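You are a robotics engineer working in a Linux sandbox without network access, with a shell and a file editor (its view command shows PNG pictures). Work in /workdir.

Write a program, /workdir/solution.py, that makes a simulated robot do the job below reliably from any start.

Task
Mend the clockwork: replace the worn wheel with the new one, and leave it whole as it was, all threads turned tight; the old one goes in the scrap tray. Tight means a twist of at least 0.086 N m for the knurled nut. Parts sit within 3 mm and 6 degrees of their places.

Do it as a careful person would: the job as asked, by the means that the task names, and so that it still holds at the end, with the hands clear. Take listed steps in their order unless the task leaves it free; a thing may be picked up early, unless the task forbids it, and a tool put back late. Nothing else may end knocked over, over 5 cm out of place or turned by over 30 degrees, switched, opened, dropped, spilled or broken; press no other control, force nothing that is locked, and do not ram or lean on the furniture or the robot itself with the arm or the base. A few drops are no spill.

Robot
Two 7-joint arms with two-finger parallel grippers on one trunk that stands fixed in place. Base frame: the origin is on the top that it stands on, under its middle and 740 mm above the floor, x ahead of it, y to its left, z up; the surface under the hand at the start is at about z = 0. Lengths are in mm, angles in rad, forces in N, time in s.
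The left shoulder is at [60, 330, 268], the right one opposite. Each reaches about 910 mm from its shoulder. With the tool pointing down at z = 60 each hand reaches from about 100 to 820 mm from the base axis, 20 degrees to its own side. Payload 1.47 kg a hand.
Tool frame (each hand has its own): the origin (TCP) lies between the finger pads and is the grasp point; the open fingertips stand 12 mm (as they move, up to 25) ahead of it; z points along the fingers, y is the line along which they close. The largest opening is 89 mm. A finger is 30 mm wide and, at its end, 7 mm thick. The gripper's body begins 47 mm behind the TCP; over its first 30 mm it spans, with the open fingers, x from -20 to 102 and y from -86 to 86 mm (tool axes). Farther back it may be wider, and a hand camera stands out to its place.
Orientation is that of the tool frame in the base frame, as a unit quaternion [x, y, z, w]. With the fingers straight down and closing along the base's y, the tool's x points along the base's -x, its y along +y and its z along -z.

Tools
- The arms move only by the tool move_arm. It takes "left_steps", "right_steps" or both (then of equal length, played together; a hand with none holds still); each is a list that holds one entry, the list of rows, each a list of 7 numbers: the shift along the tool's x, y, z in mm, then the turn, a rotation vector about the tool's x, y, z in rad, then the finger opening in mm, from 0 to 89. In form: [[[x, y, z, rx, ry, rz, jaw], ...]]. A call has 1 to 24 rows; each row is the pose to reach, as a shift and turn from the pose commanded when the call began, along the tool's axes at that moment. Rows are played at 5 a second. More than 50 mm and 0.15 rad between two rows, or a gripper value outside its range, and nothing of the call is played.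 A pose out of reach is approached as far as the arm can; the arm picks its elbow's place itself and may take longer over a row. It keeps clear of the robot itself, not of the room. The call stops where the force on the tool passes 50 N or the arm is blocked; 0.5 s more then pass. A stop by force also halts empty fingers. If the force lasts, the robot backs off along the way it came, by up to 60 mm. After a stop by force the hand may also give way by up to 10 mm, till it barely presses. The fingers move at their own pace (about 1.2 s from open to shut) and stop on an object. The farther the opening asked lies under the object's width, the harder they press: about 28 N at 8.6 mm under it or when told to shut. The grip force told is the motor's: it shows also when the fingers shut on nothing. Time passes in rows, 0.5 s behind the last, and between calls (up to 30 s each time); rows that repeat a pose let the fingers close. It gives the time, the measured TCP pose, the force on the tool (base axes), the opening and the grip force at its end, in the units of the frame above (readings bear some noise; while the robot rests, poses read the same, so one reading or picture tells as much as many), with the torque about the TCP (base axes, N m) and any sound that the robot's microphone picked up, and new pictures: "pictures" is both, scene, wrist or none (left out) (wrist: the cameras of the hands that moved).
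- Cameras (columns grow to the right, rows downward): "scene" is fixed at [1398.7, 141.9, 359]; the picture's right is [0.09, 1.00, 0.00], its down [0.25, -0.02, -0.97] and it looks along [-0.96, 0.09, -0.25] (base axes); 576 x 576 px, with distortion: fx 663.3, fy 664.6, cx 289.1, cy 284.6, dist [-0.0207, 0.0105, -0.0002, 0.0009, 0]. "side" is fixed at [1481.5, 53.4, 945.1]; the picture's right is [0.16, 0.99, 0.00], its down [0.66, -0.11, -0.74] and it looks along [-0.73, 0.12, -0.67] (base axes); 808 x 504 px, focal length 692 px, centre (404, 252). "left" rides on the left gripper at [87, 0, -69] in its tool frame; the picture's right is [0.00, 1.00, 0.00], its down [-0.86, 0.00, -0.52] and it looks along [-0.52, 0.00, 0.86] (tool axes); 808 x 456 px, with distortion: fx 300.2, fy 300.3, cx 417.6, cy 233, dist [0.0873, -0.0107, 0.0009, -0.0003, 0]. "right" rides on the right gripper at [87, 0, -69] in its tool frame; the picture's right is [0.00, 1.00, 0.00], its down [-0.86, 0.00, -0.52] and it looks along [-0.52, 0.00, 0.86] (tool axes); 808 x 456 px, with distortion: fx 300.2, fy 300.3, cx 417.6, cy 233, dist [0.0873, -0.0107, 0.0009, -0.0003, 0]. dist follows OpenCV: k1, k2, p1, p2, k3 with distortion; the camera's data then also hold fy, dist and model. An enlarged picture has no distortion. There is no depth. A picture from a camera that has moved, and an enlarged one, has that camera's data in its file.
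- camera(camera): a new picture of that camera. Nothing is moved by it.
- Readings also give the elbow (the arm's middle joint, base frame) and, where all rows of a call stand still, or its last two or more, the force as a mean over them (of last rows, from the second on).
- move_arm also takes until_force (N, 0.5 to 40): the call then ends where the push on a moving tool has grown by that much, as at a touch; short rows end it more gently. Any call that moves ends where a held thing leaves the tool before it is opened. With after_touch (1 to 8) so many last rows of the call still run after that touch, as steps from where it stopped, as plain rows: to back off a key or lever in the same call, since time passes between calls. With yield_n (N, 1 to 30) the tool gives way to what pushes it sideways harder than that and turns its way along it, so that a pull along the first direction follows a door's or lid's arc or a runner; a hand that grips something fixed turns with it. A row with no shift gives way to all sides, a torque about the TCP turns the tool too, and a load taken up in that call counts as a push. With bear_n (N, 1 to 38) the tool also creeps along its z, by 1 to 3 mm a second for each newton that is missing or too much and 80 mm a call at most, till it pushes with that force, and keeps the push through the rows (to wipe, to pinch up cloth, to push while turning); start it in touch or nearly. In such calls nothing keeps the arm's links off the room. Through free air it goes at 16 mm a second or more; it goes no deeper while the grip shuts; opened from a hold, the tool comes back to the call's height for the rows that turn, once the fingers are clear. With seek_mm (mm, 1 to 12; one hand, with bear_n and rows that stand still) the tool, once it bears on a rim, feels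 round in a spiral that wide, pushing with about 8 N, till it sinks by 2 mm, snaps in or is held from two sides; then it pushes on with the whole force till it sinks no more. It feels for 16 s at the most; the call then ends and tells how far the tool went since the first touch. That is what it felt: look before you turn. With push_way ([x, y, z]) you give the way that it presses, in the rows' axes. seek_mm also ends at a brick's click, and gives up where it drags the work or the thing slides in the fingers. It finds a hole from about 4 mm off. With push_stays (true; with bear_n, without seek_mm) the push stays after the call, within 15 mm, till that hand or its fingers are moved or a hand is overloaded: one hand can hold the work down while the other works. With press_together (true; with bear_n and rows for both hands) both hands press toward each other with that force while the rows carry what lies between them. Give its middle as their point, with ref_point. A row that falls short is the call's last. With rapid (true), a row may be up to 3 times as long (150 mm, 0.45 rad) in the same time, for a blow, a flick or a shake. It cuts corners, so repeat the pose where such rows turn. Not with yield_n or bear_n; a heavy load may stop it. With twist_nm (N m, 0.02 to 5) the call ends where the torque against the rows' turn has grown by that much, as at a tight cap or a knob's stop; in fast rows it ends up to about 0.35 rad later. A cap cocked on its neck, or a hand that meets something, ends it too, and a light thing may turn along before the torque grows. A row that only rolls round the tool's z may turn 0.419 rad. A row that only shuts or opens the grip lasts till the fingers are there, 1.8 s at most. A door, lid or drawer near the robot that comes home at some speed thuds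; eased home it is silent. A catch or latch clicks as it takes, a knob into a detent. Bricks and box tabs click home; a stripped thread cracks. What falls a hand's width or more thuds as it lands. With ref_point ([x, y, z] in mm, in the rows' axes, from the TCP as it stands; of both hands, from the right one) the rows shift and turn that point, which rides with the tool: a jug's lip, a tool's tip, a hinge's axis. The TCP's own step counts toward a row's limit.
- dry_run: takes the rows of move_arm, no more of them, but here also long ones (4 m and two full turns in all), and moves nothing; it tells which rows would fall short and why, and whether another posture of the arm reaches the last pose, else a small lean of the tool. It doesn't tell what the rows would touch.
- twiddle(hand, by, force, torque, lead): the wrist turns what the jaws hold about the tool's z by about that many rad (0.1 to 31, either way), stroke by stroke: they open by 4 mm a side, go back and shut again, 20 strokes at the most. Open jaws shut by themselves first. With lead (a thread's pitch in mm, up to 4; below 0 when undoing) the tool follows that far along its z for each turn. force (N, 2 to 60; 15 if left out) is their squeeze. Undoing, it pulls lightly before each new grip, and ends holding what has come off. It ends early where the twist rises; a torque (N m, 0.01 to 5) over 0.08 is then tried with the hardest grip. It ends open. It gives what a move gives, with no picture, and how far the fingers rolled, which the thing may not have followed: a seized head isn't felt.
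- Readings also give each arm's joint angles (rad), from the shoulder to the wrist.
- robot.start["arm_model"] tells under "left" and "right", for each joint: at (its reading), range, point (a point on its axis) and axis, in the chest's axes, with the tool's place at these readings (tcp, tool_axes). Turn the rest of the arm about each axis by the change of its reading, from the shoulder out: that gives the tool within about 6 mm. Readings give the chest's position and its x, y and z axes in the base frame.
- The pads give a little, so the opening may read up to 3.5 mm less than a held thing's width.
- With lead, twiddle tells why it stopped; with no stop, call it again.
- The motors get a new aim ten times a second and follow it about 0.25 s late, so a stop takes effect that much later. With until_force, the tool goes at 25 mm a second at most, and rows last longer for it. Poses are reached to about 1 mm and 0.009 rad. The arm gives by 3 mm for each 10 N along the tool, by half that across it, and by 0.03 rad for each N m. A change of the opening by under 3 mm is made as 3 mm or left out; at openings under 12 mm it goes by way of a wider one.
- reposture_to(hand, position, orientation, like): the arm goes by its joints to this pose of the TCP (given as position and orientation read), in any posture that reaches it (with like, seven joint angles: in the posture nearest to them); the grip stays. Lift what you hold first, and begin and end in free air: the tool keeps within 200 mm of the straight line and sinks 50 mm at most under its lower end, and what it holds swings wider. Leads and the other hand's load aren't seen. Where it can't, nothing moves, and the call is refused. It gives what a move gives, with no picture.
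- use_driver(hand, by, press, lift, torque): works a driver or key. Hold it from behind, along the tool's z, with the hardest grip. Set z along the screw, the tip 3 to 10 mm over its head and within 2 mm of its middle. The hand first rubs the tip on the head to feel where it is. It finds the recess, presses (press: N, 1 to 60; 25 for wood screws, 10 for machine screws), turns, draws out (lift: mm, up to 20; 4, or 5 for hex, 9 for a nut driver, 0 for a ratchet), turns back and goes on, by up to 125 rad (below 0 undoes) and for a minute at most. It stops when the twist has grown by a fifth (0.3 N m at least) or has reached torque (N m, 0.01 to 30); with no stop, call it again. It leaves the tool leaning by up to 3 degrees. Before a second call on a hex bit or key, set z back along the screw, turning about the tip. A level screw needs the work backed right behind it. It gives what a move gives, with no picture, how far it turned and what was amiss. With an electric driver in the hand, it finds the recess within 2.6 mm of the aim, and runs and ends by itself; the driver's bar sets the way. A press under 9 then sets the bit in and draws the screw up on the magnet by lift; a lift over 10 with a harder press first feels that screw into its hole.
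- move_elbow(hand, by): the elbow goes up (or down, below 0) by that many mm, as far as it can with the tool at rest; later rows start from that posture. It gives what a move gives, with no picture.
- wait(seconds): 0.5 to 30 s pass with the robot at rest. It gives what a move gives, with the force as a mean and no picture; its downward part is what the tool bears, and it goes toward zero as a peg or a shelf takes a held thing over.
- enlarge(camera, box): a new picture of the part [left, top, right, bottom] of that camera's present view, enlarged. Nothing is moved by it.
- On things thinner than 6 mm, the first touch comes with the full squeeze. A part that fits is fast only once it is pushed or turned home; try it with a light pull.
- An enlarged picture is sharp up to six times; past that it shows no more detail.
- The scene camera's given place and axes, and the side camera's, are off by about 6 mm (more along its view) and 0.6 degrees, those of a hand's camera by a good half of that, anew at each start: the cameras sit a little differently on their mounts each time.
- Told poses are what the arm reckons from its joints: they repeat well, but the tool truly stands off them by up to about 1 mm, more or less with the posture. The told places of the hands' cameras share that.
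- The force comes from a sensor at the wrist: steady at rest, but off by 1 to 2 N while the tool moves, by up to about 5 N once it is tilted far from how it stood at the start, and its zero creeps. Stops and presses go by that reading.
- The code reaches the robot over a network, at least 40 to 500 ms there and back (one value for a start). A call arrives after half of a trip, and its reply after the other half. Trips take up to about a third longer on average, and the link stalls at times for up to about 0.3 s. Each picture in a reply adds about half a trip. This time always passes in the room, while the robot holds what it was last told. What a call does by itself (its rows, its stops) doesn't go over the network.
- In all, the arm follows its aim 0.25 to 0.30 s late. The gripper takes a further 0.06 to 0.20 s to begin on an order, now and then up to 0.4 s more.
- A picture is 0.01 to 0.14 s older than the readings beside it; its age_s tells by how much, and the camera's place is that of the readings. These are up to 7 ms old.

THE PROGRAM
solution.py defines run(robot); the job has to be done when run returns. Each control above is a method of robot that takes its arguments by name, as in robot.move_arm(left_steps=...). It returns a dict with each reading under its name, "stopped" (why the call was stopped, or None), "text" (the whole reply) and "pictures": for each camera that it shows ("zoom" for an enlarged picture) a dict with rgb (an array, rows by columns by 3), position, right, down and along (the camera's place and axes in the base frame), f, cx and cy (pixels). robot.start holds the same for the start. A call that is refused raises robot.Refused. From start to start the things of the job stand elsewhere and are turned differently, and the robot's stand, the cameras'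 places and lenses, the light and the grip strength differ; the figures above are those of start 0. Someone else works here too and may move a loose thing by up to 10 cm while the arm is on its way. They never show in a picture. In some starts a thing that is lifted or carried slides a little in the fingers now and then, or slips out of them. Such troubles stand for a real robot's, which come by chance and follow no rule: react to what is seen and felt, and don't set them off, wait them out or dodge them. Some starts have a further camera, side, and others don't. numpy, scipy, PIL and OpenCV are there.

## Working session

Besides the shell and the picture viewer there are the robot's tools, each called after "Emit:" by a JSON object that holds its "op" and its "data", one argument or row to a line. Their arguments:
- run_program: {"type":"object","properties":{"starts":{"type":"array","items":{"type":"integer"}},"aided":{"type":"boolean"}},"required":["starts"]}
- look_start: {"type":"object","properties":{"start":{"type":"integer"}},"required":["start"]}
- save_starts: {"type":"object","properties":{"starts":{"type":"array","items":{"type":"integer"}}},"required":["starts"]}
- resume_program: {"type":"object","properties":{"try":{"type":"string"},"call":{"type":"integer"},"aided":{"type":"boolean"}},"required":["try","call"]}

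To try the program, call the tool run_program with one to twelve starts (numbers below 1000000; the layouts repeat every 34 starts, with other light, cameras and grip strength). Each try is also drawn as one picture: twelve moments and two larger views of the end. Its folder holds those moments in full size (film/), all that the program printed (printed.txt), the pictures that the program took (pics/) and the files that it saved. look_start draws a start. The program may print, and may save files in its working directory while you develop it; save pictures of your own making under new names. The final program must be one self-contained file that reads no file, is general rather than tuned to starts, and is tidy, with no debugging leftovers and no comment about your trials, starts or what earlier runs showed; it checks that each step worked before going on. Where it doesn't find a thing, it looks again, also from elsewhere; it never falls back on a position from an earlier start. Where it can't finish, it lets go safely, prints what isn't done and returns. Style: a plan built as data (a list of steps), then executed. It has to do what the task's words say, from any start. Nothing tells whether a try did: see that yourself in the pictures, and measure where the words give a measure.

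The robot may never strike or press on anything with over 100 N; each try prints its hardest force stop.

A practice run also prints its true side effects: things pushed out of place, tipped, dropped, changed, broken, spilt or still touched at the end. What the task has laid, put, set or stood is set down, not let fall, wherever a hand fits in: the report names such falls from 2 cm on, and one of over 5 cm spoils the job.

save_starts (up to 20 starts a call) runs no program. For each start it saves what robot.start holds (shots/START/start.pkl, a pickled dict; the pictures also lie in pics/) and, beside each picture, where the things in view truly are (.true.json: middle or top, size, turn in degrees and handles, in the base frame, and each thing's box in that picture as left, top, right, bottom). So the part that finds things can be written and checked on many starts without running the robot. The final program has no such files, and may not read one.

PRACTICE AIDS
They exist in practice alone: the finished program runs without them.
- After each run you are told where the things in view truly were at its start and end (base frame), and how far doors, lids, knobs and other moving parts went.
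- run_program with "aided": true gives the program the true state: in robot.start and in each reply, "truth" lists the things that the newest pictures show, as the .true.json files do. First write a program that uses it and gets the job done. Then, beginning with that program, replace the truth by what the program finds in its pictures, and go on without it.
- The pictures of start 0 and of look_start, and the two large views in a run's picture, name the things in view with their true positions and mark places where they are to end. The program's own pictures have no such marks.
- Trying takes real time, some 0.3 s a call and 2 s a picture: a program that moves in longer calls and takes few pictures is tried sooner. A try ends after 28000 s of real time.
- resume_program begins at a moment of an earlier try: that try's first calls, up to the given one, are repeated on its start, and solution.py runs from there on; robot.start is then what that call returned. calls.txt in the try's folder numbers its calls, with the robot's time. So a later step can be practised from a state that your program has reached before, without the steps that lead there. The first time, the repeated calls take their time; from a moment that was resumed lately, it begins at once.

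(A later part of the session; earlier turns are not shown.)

```bash
cd /workdir && sed -n 1,380p src/c_job.py
```

```text
# --------------------------------------------------------------------- job

CLEAR = 142.0  # the empty hand passes over everything with its TCP this high
BERTH, HEADROOM = 20.0, 14.0  # what a load keeps from other things, sideways and upwards
ROOM = 10.5  # the fingers open by this much about a part, and are told to shut by as much under it
STROKE = 170.0  # a turn of the wrist that keeps the camera on the free side
MOST_TILT = 67.0  # of the hand, just over the table
UPRIGHT = 70.0  # a part whose axis rises more steeply stands
OPEN_TABLE = (-350, -110)  # left of the board, where the hand has room to tilt
TIGHT = 0.1  # N m, with a margin over what is asked
GRIP_TURNS = (0, -90, -45, -135, -180, 45, 90, 135)
MISSES = [(0, 0), (0, 0), (-1.2, 0), (1.2, 0), (0, 1.2), (0, -1.2)]
SURVEY_VIEWS = [(-30, -110), (-130, -140), (50, -140)]
JEWEL_VIEWS = [(-40, -20, 250, -90), (40, -20, 250, 0), (4, 0, 160, 0),
               (4, 0, 160, -90), (4, 0, 160, -180), (4, 0, 250, -180)]


class Job:
    def __init__(self, robot):
        self.robot, self.hand = robot, Hand(robot, 'left')
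        arbor = Pin((24, 0))
        self.parts = {part.name: part for part in (
            Part('near nut', NUT, Pin((-92, 0))), Part('far nut', NUT, Pin((92, 0))),
            Part('bridge', BRIDGE, Pin((0, 0))), Part('escape wheel', ESCAPE, Pin((54, 0))),
            Part('worn wheel', WORN, arbor), Part('new wheel', WHEEL, arbor, 'loose'))}
        self.mount, self.gains = np.zeros(6), np.ones(3)
        self.board = self.clock = self.tray = self.ground = self.hold = None
        self.strays, self.sides = [], cycle((-90, 0, -180))
        self.first_view = View(robot.start['pictures']['left']), self.hand.position, self.hand.axes

    # Looking

    def look(self):
        return View(self.robot.camera(camera='left')['pictures']['left'], self.mount, self.gains)

    def zoom(self, centre, half, yaw=0.0):
        """An enlarged picture of a level rectangle."""
        view, position, axes = self.first_view
        u, v = np.array([[-1, 1, 1, -1], [-1, -1, 1, 1]]) * np.reshape(half, (2, 1))
        corners = (Frame(centre, yaw).at(u, v, centre[2]) - self.hand.position) @ self.hand.axes
        pixels = view.remount(self.mount).pixels(corners @ axes.T + position)
        size = np.array(view.rgb.shape[1::-1])
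        span = size * np.clip((np.ptp(pixels, axis=0) / size).max(), 1 / 6, 1)
        low = np.clip((pixels.min(0) + pixels.max(0) - span) / 2, 0, size - span)
        reply = self.robot.enlarge(camera='left', box=np.r_[low, np.minimum(low + span, size)].tolist())
        return View(reply['pictures']['zoom'], self.mount, self.gains)

    def sight(self, kind, near, reach):
        """The top of an upright part, taken to be level with `near`; None if it isn't there."""
        yaw = bearing(self.hand.axes[:, 0])
        if kind is BRIDGE:
            view = self.zoom(near, (JEWELS[-1] + reach + 5, reach + 5), yaw)
            level = near[2] + JEWEL_TOP - kind.seat
            jewels = find_jewels(view, level_with(near, level), yaw, reach)
            if jewels is None:
                return None
            way, top = np.polyfit(jewels[1], view.on_plane(jewels[0], level), 1)
            return Sighting(level_with(top, near[2]), bearing(way), view.eye)
        view = self.zoom(near, (reach + 8, reach + 8), yaw)
        top, score = find_rings(view, near, kind.rings, reach)
        least = 0.6 if kind is NUT else 0.32 if self.clock.beyond(near, PLINTH) < 0 else 0.42
        return Sighting(top, yaw, view.eye) if score > least else None

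    def sight_rest(self, part, near, like=None):
        view = self.zoom(near, (50, 45), bearing(self.hand.axes[:, 0]) + 90)
        large = [block for block in self.blocks(part) if max(block.half) > NUT.radius]
        return Silhouette(view, part.kind, near, self.ground.level(near), self.hand.fingers(), large).fit(like)

    def survey(self, views=SURVEY_VIEWS):
        """Look over the whole work from high up."""
        for u, v in views:
            axes = pointing_down(self.clock.yaw - 90)
            self.travel(self.hand.within_reach(self.clock.at(u, v, 340), axes), axes)
            if self.take_in(self.look()):
                return
        raise Trouble('the board and the clockwork are not to be seen')

    def take_in(self, view):
        board = find_board(view)
        clock = board and find_plate(view, board)
        if not clock:
            return False
        known = self.clock
        if not known or apart(clock.origin, known.origin) > 4 or abs(wrap(clock.yaw - known.yaw)) > 2:
            self.clock = clock
        self.board, self.ground = board, Ground(view, board, self.clock)
        self.tray = find_tray(view, board.origin, 280)
        self.strays = self.ground.strays(self.blocks() + self.tray_blocks())
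        return True

    def track_clock(self):
        """Measure the clockwork's place anew, since it is loose."""
        for u in (19, 10, 28):
            self.travel(self.clock.at(u, 0, 150), pointing_down(self.clock.yaw))
            clock = fit_plate(self.look(), self.clock)
            if clock:
                self.clock = clock
                return
            self.survey()
        raise Trouble("the clockwork's plate is not to be seen")

    def sight_on_pin(self, part):
        """The top of a part that is on its pin, however high; None if it isn't there."""
        self.hand.jaw = part.kind.width + ROOM
        self.track_clock()
        seat = self.clock.at(*part.pin.seen, part.kind.seat)
        self.travel(seat + 55 * UP, pointing_down(self.clock.yaw))
        found = self.sight(part.kind, seat, 10)
        if not found or part.pin.held is None:
            return found and found.top
        rise = (seat - found.top)[:2] @ found.slant[:2] / (found.slant[:2] @ found.slant[:2])
        top = found.top + rise * found.slant
        if apart(top, seat) > 2.5 or rise < -3:
            return None
        return top if rise > 2 else found.top

    def pinpoint(self, part):
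        """Look at a loose part from two heights, for its exact place. False if it doesn't stand there."""
        kind, top, yaw, sightings = part.kind, part.top, part.yaw, []
        self.hand.jaw = kind.width + ROOM
        if kind is not BRIDGE:
            poses = [(top + kind.depth * UP, pointing_down(self.clock.yaw + turn)) for turn in GRIP_TURNS]
            yaw = bearing(poses[self.handiest(part, poses, self.hand.jaw)][1][:, 0])
        for height, reach in ((115, 22), (55, 8)):
            self.travel(top + height * UP, pointing_down(yaw))
            found = self.sight(kind, top, reach)
            if not found:
                return False
            top, yaw = found.top, found.yaw
            sightings.append(found)
        first, last = sightings
        gap, closing = (last.top - first.top)[:2], (first.slant - last.slant)[:2]
        rise = gap @ closing / (closing @ closing)
        foot = top[2] + rise - kind.height
        level = min((0.0, BOARD_TOP), key=lambda z: abs(foot - z))
        if kind is BRIDGE and abs(foot - level) > 2.5:  # one end may be propped up
            level = np.clip(foot, 0, 2 * BOARD_TOP)
        if abs(foot - level) > 4.5 or np.linalg.norm(gap - rise * closing) > 1.5:
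            return False
        part.top, part.yaw = top + (level + kind.height - top[2]) * last.slant, yaw
        return True

    def candidates(self, part):
        """The top and yaw of whatever looks like this part, from one viewpoint after another."""
        for view in SURVEY_VIEWS:
            self.survey([view])
            yield from self.ground.likely_places(part, self.blocks(part))

    def search(self, part):
        """Find a part that isn't where it was thought to be, and have it stand upright."""
        for part.top, part.yaw in self.candidates(part):
            if (part.kind is BRIDGE or self.stand_up(part)) and self.pinpoint(part):
                part.state = 'loose'
                return
        raise Trouble(f'the {part.name} is not to be found')

    def shift_in_hand(self):
        """How far the held part seems to have moved since it was gripped, in the tool's frame."""
        hand, hold = self.hand, self.hold
        self.check_hold()
        top = hand.position + hand.axes @ hold.top
        found = self.sight(hold.part.kind, top, 8)
        return (found.top - top) @ hand.axes if found else np.full(3, np.inf)

    # Moving and gripping

    def blocks(self, but=None):
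        """The room taken by the clockwork, the leaflet and the parts, but for one."""
        clock = self.clock
        blocks = [Block(clock, PLINTH, PLATE_TOP), Block(clock, (75, 28), WHEEL.entry)]
        for top in (60, 120, 190, 260):
            middle = clock.at(0, LEAFLET_FOOT + (top - 60) / 3 + 100, 0)
            blocks.append(Block(Frame(middle, clock.yaw), (310, 100), top))
        for part in self.parts.values():
            pin = Frame(clock.at(*part.pin.seen, 0), clock.yaw)
            if part.kind is NUT:
                blocks.append(Block(pin, (8, 8), NUT.entry))
            if part is not but and part.state == 'seated':
                blocks.append(Block(pin, part.kind.half, part.kind.seat))
            if part is not but and part.state == 'loose' and part.top is not None:
                blocks.append(Block(Frame(part.top, part.yaw), part.kind.half, part.top[2]))
        return blocks

    def tray_blocks(self):
        return [Block(self.tray, TRAY, TRAY_RIM)] if self.tray else []

    def obstacles(self, part):
        """All that the hand has to keep off while it deals with this part."""
        strays = [stray for stray in self.strays if not stray.under(part.top, 0)]
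        return self.blocks(part) + self.tray_blocks() + strays + [Block(self.board, BOARD, BOARD_TOP)]

    def handiest(self, part, poses, opening):
        """Which of these poses within reach is the first where the hand is least crowded."""
        obstacles, shape = self.obstacles(part), hand_shape(opening)
        crowding = [sum(block.covers(position + shape @ axes.T).sum() for block in obstacles)
                    for position, axes in poses]
        for index in np.argsort(crowding, kind='stable'):
            if self.hand.posture(*poses[index]) is not None:
                return index
        raise Trouble(f'there is no room or reach for the {part.name}')

    def route(self, goal):
        """The corners of a short way for the load that runs as little as it can over the clockwork."""
        clock, span = self.clock, PLINTH + self.hold.part.kind.radius
        start, goal = level_with(self.hand.aim, 0), level_with(goal, 0)
        side, front = span + BERTH + 2
        lane = [clock.at(np.clip(clock.of(end)[0], -side, side), -front, 0) for end in (start, goal)]

        def cost(corners):
            over = (clock.beyond(np.linspace(corners[:-1], corners[1:], 30), span) < 0).mean(0)
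            return np.linalg.norm(np.diff(corners, axis=0), axis=1) @ (1 + 4 * over)

        return min((np.array([start, *via, goal]) for via in ([], lane[:1], lane[1:], lane)), key=cost)

    def low_way(self, goal, axes):
        """Rows that keep the load just over what it passes, so that a fall would be a short one."""
        hand, hold = self.hand, self.hold
        rows = hand.sweep(self.route(goal), axes, 15)
        obstacles, shape, heights = self.obstacles(hold.part), hand_shape(hold.width), []
        for point, turned, _ in rows:
            points = point + np.vstack([shape @ turned.T, hold.outline(turned)])
            below = np.max([block.top * block.under(points, BERTH) for block in obstacles], axis=0)
            heights.append((below + HEADROOM - points[:, 2]).max())
        heights[0], heights[-1] = max(heights[0], hand.aim[2]), max(heights[-1], goal[2])
        ramps = 25 * np.abs(np.subtract.outer(range(len(rows)), range(len(rows))))
        return [(level_with(point, z), turned, jaw)
                for (point, turned, jaw), z in zip(rows, (heights - ramps).max(1))]

    def travel(self, position, axes):
        """Go to a pose: with an empty hand high over everything, with a load as low as is safe."""
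        hand, step = self.hand, 20 if self.hold else 40
        if hand.aim_axes[2, 2] > -0.85 > axes[2, 2]:  # turning a tilted hand would flip the wrist
            hand.move(level_with(hand.aim, CLEAR), pointing_down(bearing(hand.aim_axes[:, 0])))
        if apart(position, hand.aim) > 6 or np.abs(axes - hand.aim_axes).max() > 0.1:
            ends = [level_with(end, max(end[2], CLEAR)) for end in (hand.aim, position)]
            way = self.low_way(position, axes) if self.hold else hand.sweep(ends, axes, step)
            hand.follow(hand.line(way[0][0], hand.aim_axes, step) + way)
            if way[-1][0][2] == position[2]:
                return
        hand.move(position, axes, step)

    def still_holds(self):
        return self.hold and abs(self.hand.width - self.hold.width) <= 3

    def check_hold(self):
        if not self.still_holds():
            raise Trouble(f'the {self.hold.part.name} is not between the fingers')

    def descend(self, part, position, slack=3.5):
        """Lower the open fingers about a part. They may stop short by the slack."""
        hand = self.hand
        if hand.feel(position[2], 4, 4):
            if hand.position[2] > position[2] + slack:
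                if part.state == 'loose':
                    part.state = 'lost'
                part.baulked = part.top
                raise Trouble(f'the fingers met something on their way to the {part.name}')
            hand.nudge(UP)

    def shut_on(self, part, width):
        self.hand.set_jaw(width - ROOM)
        if abs(self.hand.width - width) > 3:
            raise Trouble(f'the fingers missed the {part.name}')

    def note_hold(self, part, top):
        """See how an upright part sits between the fingers."""
        hand = self.hand
        found = self.sight(part.kind, top, 8)
        if not found:
            raise Trouble(f'the {part.name} sits badly between the fingers')
        return Hold(part, (found.top - hand.position) @ hand.axes, UP @ hand.axes, hand.width)

    def grip(self, part, yaw):
        """Come down about an upright part and shut the fingers on it."""
        position = part.top + part.kind.depth * UP
        self.travel(position + 30 * UP, pointing_down(yaw))
        self.descend(part, position)
        self.shut_on(part, part.kind.width)
        return self.note_hold(part, part.top)

    def carry(self, hold):
        self.hold, hold.part.state = hold, 'held'

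    def release(self, state, room=ROOM):
        """Open the fingers and draw them back."""
        hand = self.hand
        if hand.jaw < hand.width - 2:
            hand.set_jaw(hand.width + room)
        if self.hold:
            part, self.hold = self.hold.part, None
            part.state, part.yaw = state, bearing(hand.axes[:, 0])
        if hand.aim[2] < CLEAR:
            with suppress(Trouble):  # at full stretch the hand can't go back all the way
                hand.move(hand.aim - 35 * hand.aim_axes[:, 2], step=12)

    def take(self, part):
        """Get a part into the hand, off its pin or off the table."""
        if part.state == 'seated':
            top = self.sight_on_pin(part)
            if top is not None:
                part.top = top
                return self.take_off(part)
            if part.pin.held is None:
                raise Trouble(f'the {part.name} is not to be seen in the clockwork')
        elif self.pinpoint(part):
            self.carry(self.grip(part, part.yaw))
            return self.hand.move(self.hand.aim + HEADROOM * UP, step=5)
        part.state = 'lost'
        raise Trouble(f'the {part.name} does not stand where it stood')

    def take_off(self, part):
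        """Draw or unscrew a part off its pin. The first time, this teaches where the pin is."""
        hand, kind = self.hand, part.kind
        rest = hand.force
        hold = self.grip(part, self.clock.yaw)
        if part.pin.held is None:
            part.pin.seen = self.clock.of(part.top)[:2]
            part.pin.held = self.clock.of(hand.position + hand.axes @ hold.top)[:2]
        if kind is NUT:
            self.unscrew(part)
            return self.carry(self.note_hold(part, hand.position - kind.depth * UP))
        self.carry(hold)
        if hand.follow_pin(kind.entry + 4 + kind.height + kind.depth, rest):
            hand.follow_pin(kind.seat + kind.depth, rest)
            self.release('seated')
            raise Trouble(f'the {part.name} is stuck on its pin')

    def resting_place(self, spot, axes):
        """Where the TCP is when the held part rests on this spot."""
        outline = self.hold.outline(axes)
        return spot - level_with(outline.mean(0), outline[:, 2].min())

    def lower(self, spot, axes):
        """Lower the held part till it rests on this spot."""
        hand, hold, goal = self.hand, self.hold, self.resting_place(spot, axes)
        self.travel(goal + 20 * UP, axes)
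        self.check_hold()
        hand.feel(goal[2] - 5, 1.2, 3)
        early = hand.position[2] - goal[2]
        if early > 12 or early > 3 and np.linalg.norm(self.shift_in_hand()) < early / 2:
            self.strays.append(Block(Frame(spot), (40, 40), TALLEST))
            raise Trouble(f'something is in the way of the {hold.part.name}')
        hold.part.top = level_with(hand.position + axes @ hold.top, spot[2] + hold.part.kind.height)

    def pick_spot(self, choices):
        """The first of these (spot, axes) that leaves the hand room to set its load down."""
        choices = choices[:450:3]
        poses = [(self.resting_place(spot, axes), axes) for spot, axes in choices]
        return choices[self.handiest(self.hold.part, poses, self.hold.width + 2 * ROOM)]

    def park(self):
        """Set the held part down on a free spot near its pin."""
        part = self.hold.part
        room, pin = np.maximum(part.kind.half + 18, 40), self.clock.at(*part.pin.seen, 0)
        spots = [(spot, turn) for turn in part.kind.turns
                 for spot in self.ground.free_spots(room, turn, self.hand.shoulder)]
        spots.sort(key=lambda choice: apart(choice[0], pin) + abs(choice[1]))
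        self.lower(*self.pick_spot([(spot, pointing_down(self.clock.yaw + turn)) for spot, turn in spots]))
        self.release('loose')

    def enter(self, part):
        """Set the held part over the tip of its pin, feeling round for it if need be."""
        hand, hold, kind = self.hand, self.hold, part.kind
        tip = kind.entry + kind.height + kind.depth
        for attempt, miss in enumerate(MISSES):
            pin = self.clock.at(*(part.pin.held + miss), 0)
            axes = pointing_down(self.clock.yaw)
            self.travel(level_with(pin, tip + 12), axes)
            shift = self.shift_in_hand()
            if np.linalg.norm(shift) > (2.5 if attempt else 1.2):
                raise Trouble(f'the {part.name} has slid between the fingers')
            foot = hold.top + shift - kind.height * hold.up
            for _ in range(2):
                error = level_with(pin - hand.position - hand.axes @ foot, 0)
                hand.nudge(error - 4 * UP, wrap(self.clock.yaw - bearing(hand.axes[:, 0])) / 2)
            rest = hand.force
            met = hand.feel(tip - 7, 0.7 if kind is NUT else 1.2, 3)
            depth = kind.entry - (hand.position + hand.axes @ foot)[2]
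```

```bash
cd /workdir && sed -n 381,800p src/c_job.py; cat src/z_dev.py
```

```text
            if (1.2 < depth < 4) if kind is NUT else (not met or depth > 4):
                return rest
            hand.move(level_with(hand.aim, tip + 12), step=5)
        raise Trouble(f'the {part.name} does not go over its pin')

    def slide_home(self, part, rest):
        hand, kind = self.hand, part.kind
        home = kind.seat - (hand.axes @ self.hold.top)[2]
        if not hand.follow_pin(home + 4, rest):
            hand.feel(home - 3, 1, 5)
        high = hand.position[2] - home
        if high > 2 and high - np.linalg.norm(self.shift_in_hand()) > 2:
            hand.follow_pin(kind.entry + 4 + kind.height + kind.depth, rest)
            raise Trouble(f'the {part.name} does not go down to its seat')

    # Parts that have tipped over

    def look_round(self, part):
        """How a part rests, as seen from one side after another. None if it isn't there."""
        self.hand.jaw = 2 * (part.kind.radius + ROOM)
        for turn in islice(self.sides, 3):
            position, axes = level_with(part.top, 150), pointing_down(self.clock.yaw + turn)
            if self.hand.posture(position, axes) is not None:
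                self.travel(position, axes)
                rest = self.sight_rest(part, part.top - part.kind.waist * UP)
                if rest:
                    return rest
        return None

    def stand_up(self, part):
        """Have a round part stand upright in the open, a grip at a time. False if it isn't there."""
        for _ in range(6):
            rest = self.look_round(part)
            if not rest:
                return False
            part.top = level_with(rest.waist, self.ground.level(rest.waist) + part.kind.height)
            if part.baulked is not None and apart(part.baulked, part.top) < 10:
                self.pinch_crest(part, rest)
                self.set_down_in_open(pointing_down(self.clock.yaw - 90))
            elif rest.rise > UPRIGHT:
                return True
            else:
                self.grip_waist(part, rest)
                self.set_down_in_open(self.raising_axes())
        return False

    def pinch_crest(self, part, rest):
        """Lift a hemmed-in part by its highest bit, with the middle or the edge of the fingertips."""
        hand = self.hand
        points = part.kind.outline(rest.top, rest.up).reshape(-1, 3)
        tips = points[:, 2].max() - 8
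        crest = points[points[:, 2] > tips]
        turns = range(0, 360, 15) if abs(rest.rise) > UPRIGHT else (0, 180) if rest.rise < -20 else (90, 270)
        ways = [pointing_down(rest.heading + turn) for turn in turns]
        middle = level_with(crest.max(0) + crest.min(0), 2 * (tips + 25)) / 2
        poses = [(middle + aside * axes[:, 0], axes) for aside in (0, -8, 8) for axes in ways]
        hand.jaw, part.baulked = np.ptp(crest @ ways[0][:, 1]) + ROOM, None
        position, axes = poses[self.handiest(part, poses, hand.jaw)]
        self.travel(position + 30 * UP, axes)
        self.descend(part, position)
        hand.set_jaw(0)
        if hand.width < 2:
            raise Trouble(f'the fingers missed the {part.name}')
        self.lift(part, rest)

    def lift(self, part, rest):
        hand = self.hand
        self.carry(Hold(part, (rest.top - hand.position) @ hand.axes, rest.up @ hand.axes, hand.width))
        hand.move(hand.aim + HEADROOM * UP, step=5)

    def grip_waist(self, part, rest):
        """Lift a lying part by its widest section. It may roll, so it is watched to the last."""
        hand, kind = self.hand, part.kind
        waist = np.array([min(kind.radius - 21, 0), 0, 17])
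        ways = [pointing_down(rest.heading + turn) for turn in (0, 180)]
        axes = ways[self.handiest(part, [(rest.waist - way @ waist, way) for way in ways], hand.jaw)]
        self.travel(rest.waist - axes @ waist + 50 * UP, axes)
        for height in (35, 0):
            rest = self.sight_rest(part, rest.waist, rest) or rest
            axes = turn_about(UP, np.clip(wrap(rest.heading - bearing(axes[:, 0]), 180), -15, 15)) @ axes
            position = rest.waist - axes @ waist
            position[2] = max(position[2], self.ground.level(position) + 28)
            hand.play(hand.line(position + height * UP, axes, 15))
            if height:
                self.descend(part, position, 6)
        self.shut_on(part, 2 * kind.radius)
        self.lift(part, rest)

    def raising_axes(self):
        """The tool's axes that raise the held part's top as far as the hand can tilt.

        The hand tilts only with its camera's side up. A part that is held the
        other way round stays as it is, to be set down for a better grip. A wheel
        on its head is just tipped onto its rim, since it wanders after a fall.
        """
        hold = self.hold
        if hold.up[0] < -0.25:
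            return pointing_down(self.clock.yaw)
        tilt = np.degrees(np.arccos(-hold.up[2]))
        tilt = 33 if tilt > 160 and hold.part.kind is not NUT else min(tilt, MOST_TILT)
        return pointing_down(self.clock.yaw - 180) @ turn_about((0, 1, 0), tilt)

    def set_down_in_open(self, axes):
        spots = self.ground.free_spots(np.array([55, 55]), 0, self.hand.shoulder)
        spots.sort(key=lambda spot: apart(spot, self.clock.at(*OPEN_TABLE, 0)))
        spot, _ = self.pick_spot([(spot, axes) for spot in spots])
        upright = pointing_down(bearing(axes[:, 0]))
        self.travel(self.resting_place(spot, upright) + 20 * UP, upright)
        self.lower(spot, axes)
        self.release('lost', 2 * ROOM)

    # Threads

    def regrip(self, part, centre, yaw):
        """Let go of a nut, roll the wrist to this yaw and grip it again."""
        hand = self.hand
        wide, axes = part.kind.width + ROOM, pointing_down(yaw)
        rows = [(hand.aim, hand.aim_axes, wide), (centre, hand.aim_axes, wide)]
        rows += [(centre, rolled, wide) for _, rolled, _ in hand.line(centre, axes, 40, 0.38)]
        hand.play(rows + [(centre, axes, part.kind.width - ROOM)])
        if abs(hand.width - part.kind.width) > 3:
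            raise Trouble(f'the {part.name} is not between the fingers')

    def roll(self, angle, rise, **options):
        """Turn the gripped nut. Returns whether the turn was stopped, and a better guess of its axis."""
        hand = self.hand
        centre = hand.aim + rise * UP
        stopped = hand.play(hand.line(centre, turn_about(UP, angle) @ hand.aim_axes, 40, 0.38), **options)
        return bool(stopped), centre + np.clip(0.08 * level_with(hand.force, 0), -0.4, 0.4)

    def unscrew(self, part):
        hand, lead = self.hand, PITCH * STROKE / 360
        centre = hand.aim
        for _ in range(24):
            self.regrip(part, centre, self.clock.yaw - STROKE)
            _, centre = self.roll(STROKE, lead)
            if centre[2] > NUT.seat + NUT.depth + 3.2:
                if not hand.feel(centre[2] + 6, 1, 2):
                    return
                hand.play([(centre, hand.aim_axes, hand.jaw)])
        raise Trouble(f'the {part.name} does not come off')

    def screw_down(self, part):
        """Turn a nut that sits on its stud till it is tight."""
        hand, lead = self.hand, PITCH * STROKE / 360
        centre, lowest = hand.aim, NUT.seat + NUT.depth - 1
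        part.state, self.hold = 'seated', None
        for _ in range(24):
            met, centre = self.roll(-STROKE, -lead if centre[2] > lowest else 0, twist_nm=TIGHT)
            self.regrip(part, centre, self.clock.yaw)
            if met and centre[2] < lowest + 2.5:
                break
        # A stop by twist rocks the wrist back, so the last stroke runs on till the pads slip.
        for _ in range(12):
            _, centre = self.roll(-STROKE, 0)
            twist = hand.twist
            hand.set_jaw(NUT.width + ROOM)
            if twist - hand.twist >= TIGHT:
                return
            self.regrip(part, centre, self.clock.yaw)
        raise Trouble(f'the {part.name} does not get tight')

    # The steps of the plan

    def get_ready(self):
        """Swing the right arm aside, and find the work with the left hand's camera."""
        hand, other = self.hand, Hand(self.robot, 'right')
        arm = other.aim - other.shoulder
        swing = min(-15 - bearing(arm), 0)
        turns = [turn_about(UP, angle) for angle in np.linspace(0, swing, int(-swing / 3) + 2)[1:]]
        other.play([(other.shoulder + turn @ arm, turn @ other.aim_axes, other.jaw) for turn in turns])
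        hand.move(level_with(hand.aim, max(hand.aim[2], 350)))
        green = np.vstack([green_points(View(picture)) for picture in self.robot.start['pictures'].values()])
        guesses = [np.median(green, axis=0)] if len(green) > 1000 else []
        for guess in guesses + [(x, y) for y in (150, -50, 300) for x in (450, 620)]:
            axes = pointing_down(-45)
            position = hand.within_reach(level_with(guess, 340), axes)
            hand.reposture(position, axes, hand.posture(position, axes))
            view = self.look()
            if find_board(view):
                self.gains = self.gains * board_gains(view)
                if self.take_in(View(view.picture, self.mount, self.gains)):
                    return
        raise Trouble('the clockwork is not to be found')

    def calibrate(self):
        """Learn how the camera truly sits on the hand."""
        sightings = []
        for u, v, z, turn in JEWEL_VIEWS:
            self.travel(self.clock.at(u, v, z), pointing_down(self.clock.yaw + turn))
            middle = self.clock.at(0, 0, JEWEL_TOP)
            view = self.zoom(middle, (JEWELS[-1] + 20, 20), self.clock.yaw)
            jewels = find_jewels(view, middle, self.clock.yaw, 25)
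            if jewels:
                sightings.append((view, *jewels))
        fit = len(sightings) >= 5 and fit_mount(sightings, self.clock)
        if not fit:
            self.survey()
            raise Trouble("the bridge's jewels are not seen well enough")
        self.mount, self.clock = fit

    def find_spare(self, name):
        part = self.parts[name]
        found = next(self.candidates(part), None)
        if not found:
            raise Trouble(f'the {name} is not to be found')
        part.top, part.yaw = found

    def set_aside(self, name):
        part = self.parts[name]
        if part.state != 'loose':
            self.survey()
            self.take(part)
            self.park()

    def survey_tray(self):
        for view in SURVEY_VIEWS:
            self.survey([view])
            if self.tray:
                return self.tray
        raise Trouble('the scrap tray is not to be found')

    def is_in_tray(self, part):
        tray = self.survey_tray()
        return any(tray.beyond(top, TRAY) < 0 for top, _ in self.ground.likely_places(part, self.blocks(part)))

    def scrap(self, name):
        part, hand = self.parts[name], self.hand
        if part.state == 'scrapped':
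            return
        middle = self.survey_tray().origin
        self.take(part)
        inward = level_with(hand.shoulder - middle, 0) / apart(hand.shoulder, middle)
        spot = level_with(middle + 10 * inward, self.ground.level(middle) + TRAY_FLOOR)
        for lean in (0, 10, 15, 20, 25, 30):
            axes = turn_about(np.cross(UP, inward), lean) @ pointing_down(self.clock.yaw - 45)
            joints = hand.posture(spot + 20 * UP - 35 * axes[:, 2], axes)
            if joints is not None and joints[1] < 0.9:
                break
        self.travel(self.resting_place(spot, axes) + 45 * UP, axes)
        tray = find_tray(self.look(), middle, 60)
        if not tray or apart(tray.origin, middle) > 15:
            raise Trouble('the scrap tray has moved')
        self.lower(spot, axes)
        self.release('lost')
        if not self.is_in_tray(part):
            raise Trouble(f'the {name} is not in the scrap tray')
        part.state = 'scrapped'

    def put_on(self, name):
        """Set a part over its pin and down on its seat; screw it tight if it is a nut."""
        part = self.parts[name]
        self.survey()
        self.track_clock()
        self.take(part)
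        rest = self.enter(part)
        if part.kind is NUT:
            self.screw_down(part)
        else:
            self.slide_home(part, rest)
        self.release('seated')
        top = self.sight_on_pin(part)
        if top is None or top[2] > part.kind.seat + 1:
            raise Trouble(f'the {name} is not down on its seat')

    def withdraw(self):
        self.travel(self.clock.at(-30, -110, 280), pointing_down(self.clock.yaw - 90))

    def let_go(self):
        """Set down what the hand holds, and draw the fingers back."""
        if self.still_holds():
            self.park()
        else:
            self.release('lost')

    def recover(self):
        """Free the hand after a step has gone wrong, and find out what has become of a lost part."""
        self.let_go()
        for part in self.parts.values():
            if part.state != 'lost':
                continue
            if part.kind is WORN and self.is_in_tray(part):
                part.state = 'scrapped'
            elif self.sight_on_pin(part) is not None:
                part.state = 'seated'
            else:
                self.search(part)


PLAN = [
    ('find the clockwork', Job.get_ready),
    ('calibrate the hand camera', Job.calibrate),
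    ('find the new wheel', Job.find_spare, 'new wheel'),
    ('unscrew the near nut', Job.set_aside, 'near nut'),
    ('unscrew the far nut', Job.set_aside, 'far nut'),
    ('lift off the bridge', Job.set_aside, 'bridge'),
    ('lift off the escape wheel', Job.set_aside, 'escape wheel'),
    ('put the worn wheel in the scrap tray', Job.scrap, 'worn wheel'),
    ('fit the new wheel', Job.put_on, 'new wheel'),
    ('refit the escape wheel', Job.put_on, 'escape wheel'),
    ('refit the bridge', Job.put_on, 'bridge'),
    ('screw the far nut tight', Job.put_on, 'far nut'),
    ('screw the near nut tight', Job.put_on, 'near nut'),
    ('take the hand clear', Job.withdraw),
]
TRIES = 10


def attempt(job, task, action, *arguments):
    """Do a step, freeing the hand and beginning anew after each trouble. True if it got done."""
    for again in range(TRIES):
        try:
            if again:
                job.recover()
            action(job, *arguments)
            return True
        except (Trouble, job.robot.Refused) as trouble:
            print(f'{task}: {trouble}')
    return False


def run(robot):
    job = Job(robot)
    for index, step in enumerate(PLAN):
        if not attempt(job, *step):
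            print('Not done:', '; '.join(task for task, *_ in PLAN[index:]))
            if job.clock:
                attempt(job, 'let go', Job.let_go)
                attempt(job, *PLAN[-1])
            return
    print('The clockwork is mended.')


# ---- dev tail
import sys, io, time, pickle, os
np.set_printoptions(precision=2, suppress=True, linewidth=220, legacy='1.25')
_LOG = open('log.txt', 'w'); _S = {'t': 0, 'n': 0}
def _log(*a):
    print('%4d %6.1f' % (_S['n'], _S['t']), *a, file=_LOG); _LOG.flush()
def _wrap(cls, name, after):
    if not hasattr(cls, name): return
    f = getattr(cls, name)
    def g(self, *a, **k):
        r = f(self, *a, **k)
        try: after(self, r, *a, **k)
        except Exception as e: _log('logfail', name, repr(e))
        return r
    setattr(cls, name, g)
def _rd(h, r, reply):
    _S['t'] = reply['clock']; h.reply = reply; _S['hand'] = h
    snd = [l for l in reply.get('text', '').split('\n') if any(w in l.lower() for w in ('sound', 'heard', 'thud', 'crack', 'click'))]
    if snd: _log('SOUND', snd)
    snd = [l for l in reply.get('text', '').split('\n') if 'leant' in l or 'hardest' in l and l != _S.get('hard')]
    for l in snd:
        if 'hardest' in l: _S['hard'] = l
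    if snd: _log('STOP-LEANT', snd, h.joints)
    if h.side == 'left' and _S['n'] > 4 and (not -1.1 < h.joints[2] < 0.3 or h.joints[1] > 1.0 or h.joints[0] < -0.1): _log('  JOINTS', h.joints, h.position)
_wrap(Hand, 'read', _rd)
def _st(h): return 'p %s e %s F %s Tz %s w %s' % (h.position, h.position - h.aim, h.force, h.twist, h.width)
_wrap(Hand, 'feel', lambda h, r, z, s, f: _log('  feel to %.1f' % z, r, _st(h)))
_wrap(Hand, 'nudge', lambda h, r, s, t=0: _log('  nudge', s, round(t, 2), _st(h)))
_wrap(Hand, 'set_jaw', lambda h, r, o: _log('  jaw %.0f' % o, _st(h), 'gf', h.reply['left_finger_force']))
_wrap(Job, 'roll', lambda j, r, a, *b, **k: _log('  roll', r[0], 'yaw %.0f' % bearing(j.hand.axes[:, 0]), _st(j.hand), 'c', j.clock.of(r[1])))
_wrap(Job, 'track_clock', lambda j, r: _log(' clock', j.clock.origin[:2], round(j.clock.yaw, 2)))
_wrap(Job, 'sight', lambda j, r, k, near, *a: _log('  sight', None if r is None else (j.clock.of(r.top), (r.top - near) @ j.clock.axes, round(r.yaw, 1))))
_wrap(Job, 'shift_in_hand', lambda j, r: _log('  shift', j.hold.part.name, r))
_wrap(Job, 'note_hold', lambda j, r, p, t: _log('  hold', p.name, r.top, 'tilt', np.degrees(r.up[:2])))
_wrap(Job, 'take_off', lambda j, r, p: _log(' PIN', p.name, p.pin.seen, p.pin.held))
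_wrap(Job, 'sight_on_pin', lambda j, r, p: _log(' onpin', p.name, None if r is None else (j.clock.of(r), j.clock.of(r)[:2] - p.pin.seen)))
_wrap(Job, 'pinpoint', lambda j, r, p: _log(' pinpoint', p.name, r, p.top))
_wrap(Job, 'enter', lambda j, r, p: _log(' ENTERED', p.name, _st(j.hand)))
_wrap(Job, 'slide_home', lambda j, r, p, rest: _log(' HOME', p.name, 'off', j.clock.of(j.hand.position + j.hand.axes @ j.hold.top + 0.2 * level_with(j.hand.force - rest, 0)) - [*p.pin.held, p.kind.seat]))
_wrap(Job, 'lower', lambda j, r, spot, *a: _log(' lower', j.hold.part.name, j.clock.of(spot), _st(j.hand)))
_wrap(Job, 'sight_rest', lambda j, r, k, near, like=None: _log('  rest', r and (j.clock.of(r.waist), round(r.heading - j.clock.yaw), round(r.rise))))
_wrap(Job, 'handiest', lambda j, r, p, poses, o: _log('  handiest', r, 'of', len(poses), j.clock.of(poses[r][0])))
_wrap(Job, 'pinch_crest', lambda j, r, p, rest: _log(' PINCHED', j.hold.top, j.hold.up, j.hold.width, _st(j.hand)))
_wrap(Job, 'is_in_tray', lambda j, r, p: _log(' in tray', r))
_wrap(Job, 'grip_waist', lambda j, r, p, rest: _log(' WAIST', j.hold.top, j.hold.up, j.hold.width))
_wrap(Job, 'set_down_in_open', lambda j, r, a: _log(' RAISED', j.hand.joints))
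_wrap(Ground, 'likely_places', lambda g, r, p, o: _log('  places', p.name, [g.clock.of(t)[:2] for t, _ in r]))
_rp = Hand.reposture
def _repost(h, p, a, q):
    q0, t0 = h.joints, _S['t']; _rp(h, p, a, q)
    _log('  ELBOW', np.array(q0[:3]), np.array(h.joints[:3]), h.position - p, 'dt %.1f' % (_S['t'] - t0), h.reply['stopped'] or '')
Hand.reposture = _repost
_fr = find_rings
def find_rings(*a):
    r = _fr(*a); _log('   rings %.2f' % r[1]); return r
_print = print
def print(*a, **k):
    _print(*a, **k)
    if not k: _log('TROUBLE' if ':' in a[0] else 'SAID', *a, _st(_S['hand']))
_wrap(Job, 'low_way', lambda j, r, g, a: _log('  way', j.hold.part.name, ' '.join('%d,%d,%d' % (*j.clock.of(p)[:2], p[2] + j.hold.outline(x)[:, 2].min()) for p, x, _ in r[::2] + r[-1:])))
_wrap(Job, 'take_in', lambda j, r, v: _log('  strays', r, [(j.clock.of(b.frame.origin)[:2].round(), b.half.round()) for b in j.strays]))
_ft = find_tray
def find_tray(v, near, reach):
    r = _ft(v, near, reach)
    if reach < 100: _log('  traycheck', r and (r.origin - near)[:2])
    return r
_KINDS = dict(NUT=NUT, WHEEL=WHEEL, ESCAPE=ESCAPE, BRIDGE=BRIDGE)
def _save(j, tag):
    fr = lambda f: f and (f.origin, f.yaw)
    d = dict(n=_S['n'], mount=j.mount, gains=j.gains, board=fr(j.board), clock=fr(j.clock), tray=fr(j.tray),
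             parts={k: (p.pin.seen, p.pin.held, p.state, p.top, p.yaw) for k, p in j.parts.items()},
             aim=(j.hand.aim, j.hand.aim_axes, j.hand.jaw),
             first=({k: (v if k != 'rgb' else v.shape) for k, v in j.first_view[0].picture.items()}, j.first_view[1], j.first_view[2]))
    pickle.dump(d, open('state_%s.pkl' % tag, 'wb'))
def _load(robot, d, aim=True):
    pic = dict(d['first'][0]); pic['rgb'] = np.zeros(pic['rgb'], np.uint8)
    robot.start.setdefault('pictures', {})['left'] = pic
    j = Job(robot); j.first_view = (View(pic), *d['first'][1:])
    j.mount, j.gains = d['mount'], d['gains']
    j.board, j.clock, j.tray = [d[k] and Frame(*d[k]) for k in ('board', 'clock', 'tray')]
    for k, v in d['parts'].items():
        p = j.parts[k]; p.pin.seen, p.pin.held, p.state, p.top, p.yaw = v
    if aim: j.hand.aim, j.hand.aim_axes, j.hand.jaw = d['aim']; _S['n'] = d['n']
    return j
_att = attempt
def attempt(job, *step):
    _log('STEP', step[0])
    r = _att(job, *step)
    if step in PLAN: _save(job, PLAN.index(step) + 1)
    return r
class _Proxy:
    def __init__(s, robot): s._r = robot
    def __getattr__(s, k):
        v = getattr(s._r, k)
        if k in ('start', 'Refused'): return v
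        def g(**kw):
            _S['n'] += 1; r = v(**kw)
            if r.get('stopped') and 'changed by as much' not in r['stopped'] and 'torque grew' not in r['stopped']: _log('STOP', r['stopped'])
            return r
        return g
_run = run
def run(robot):
    _run(_Proxy(robot))
```

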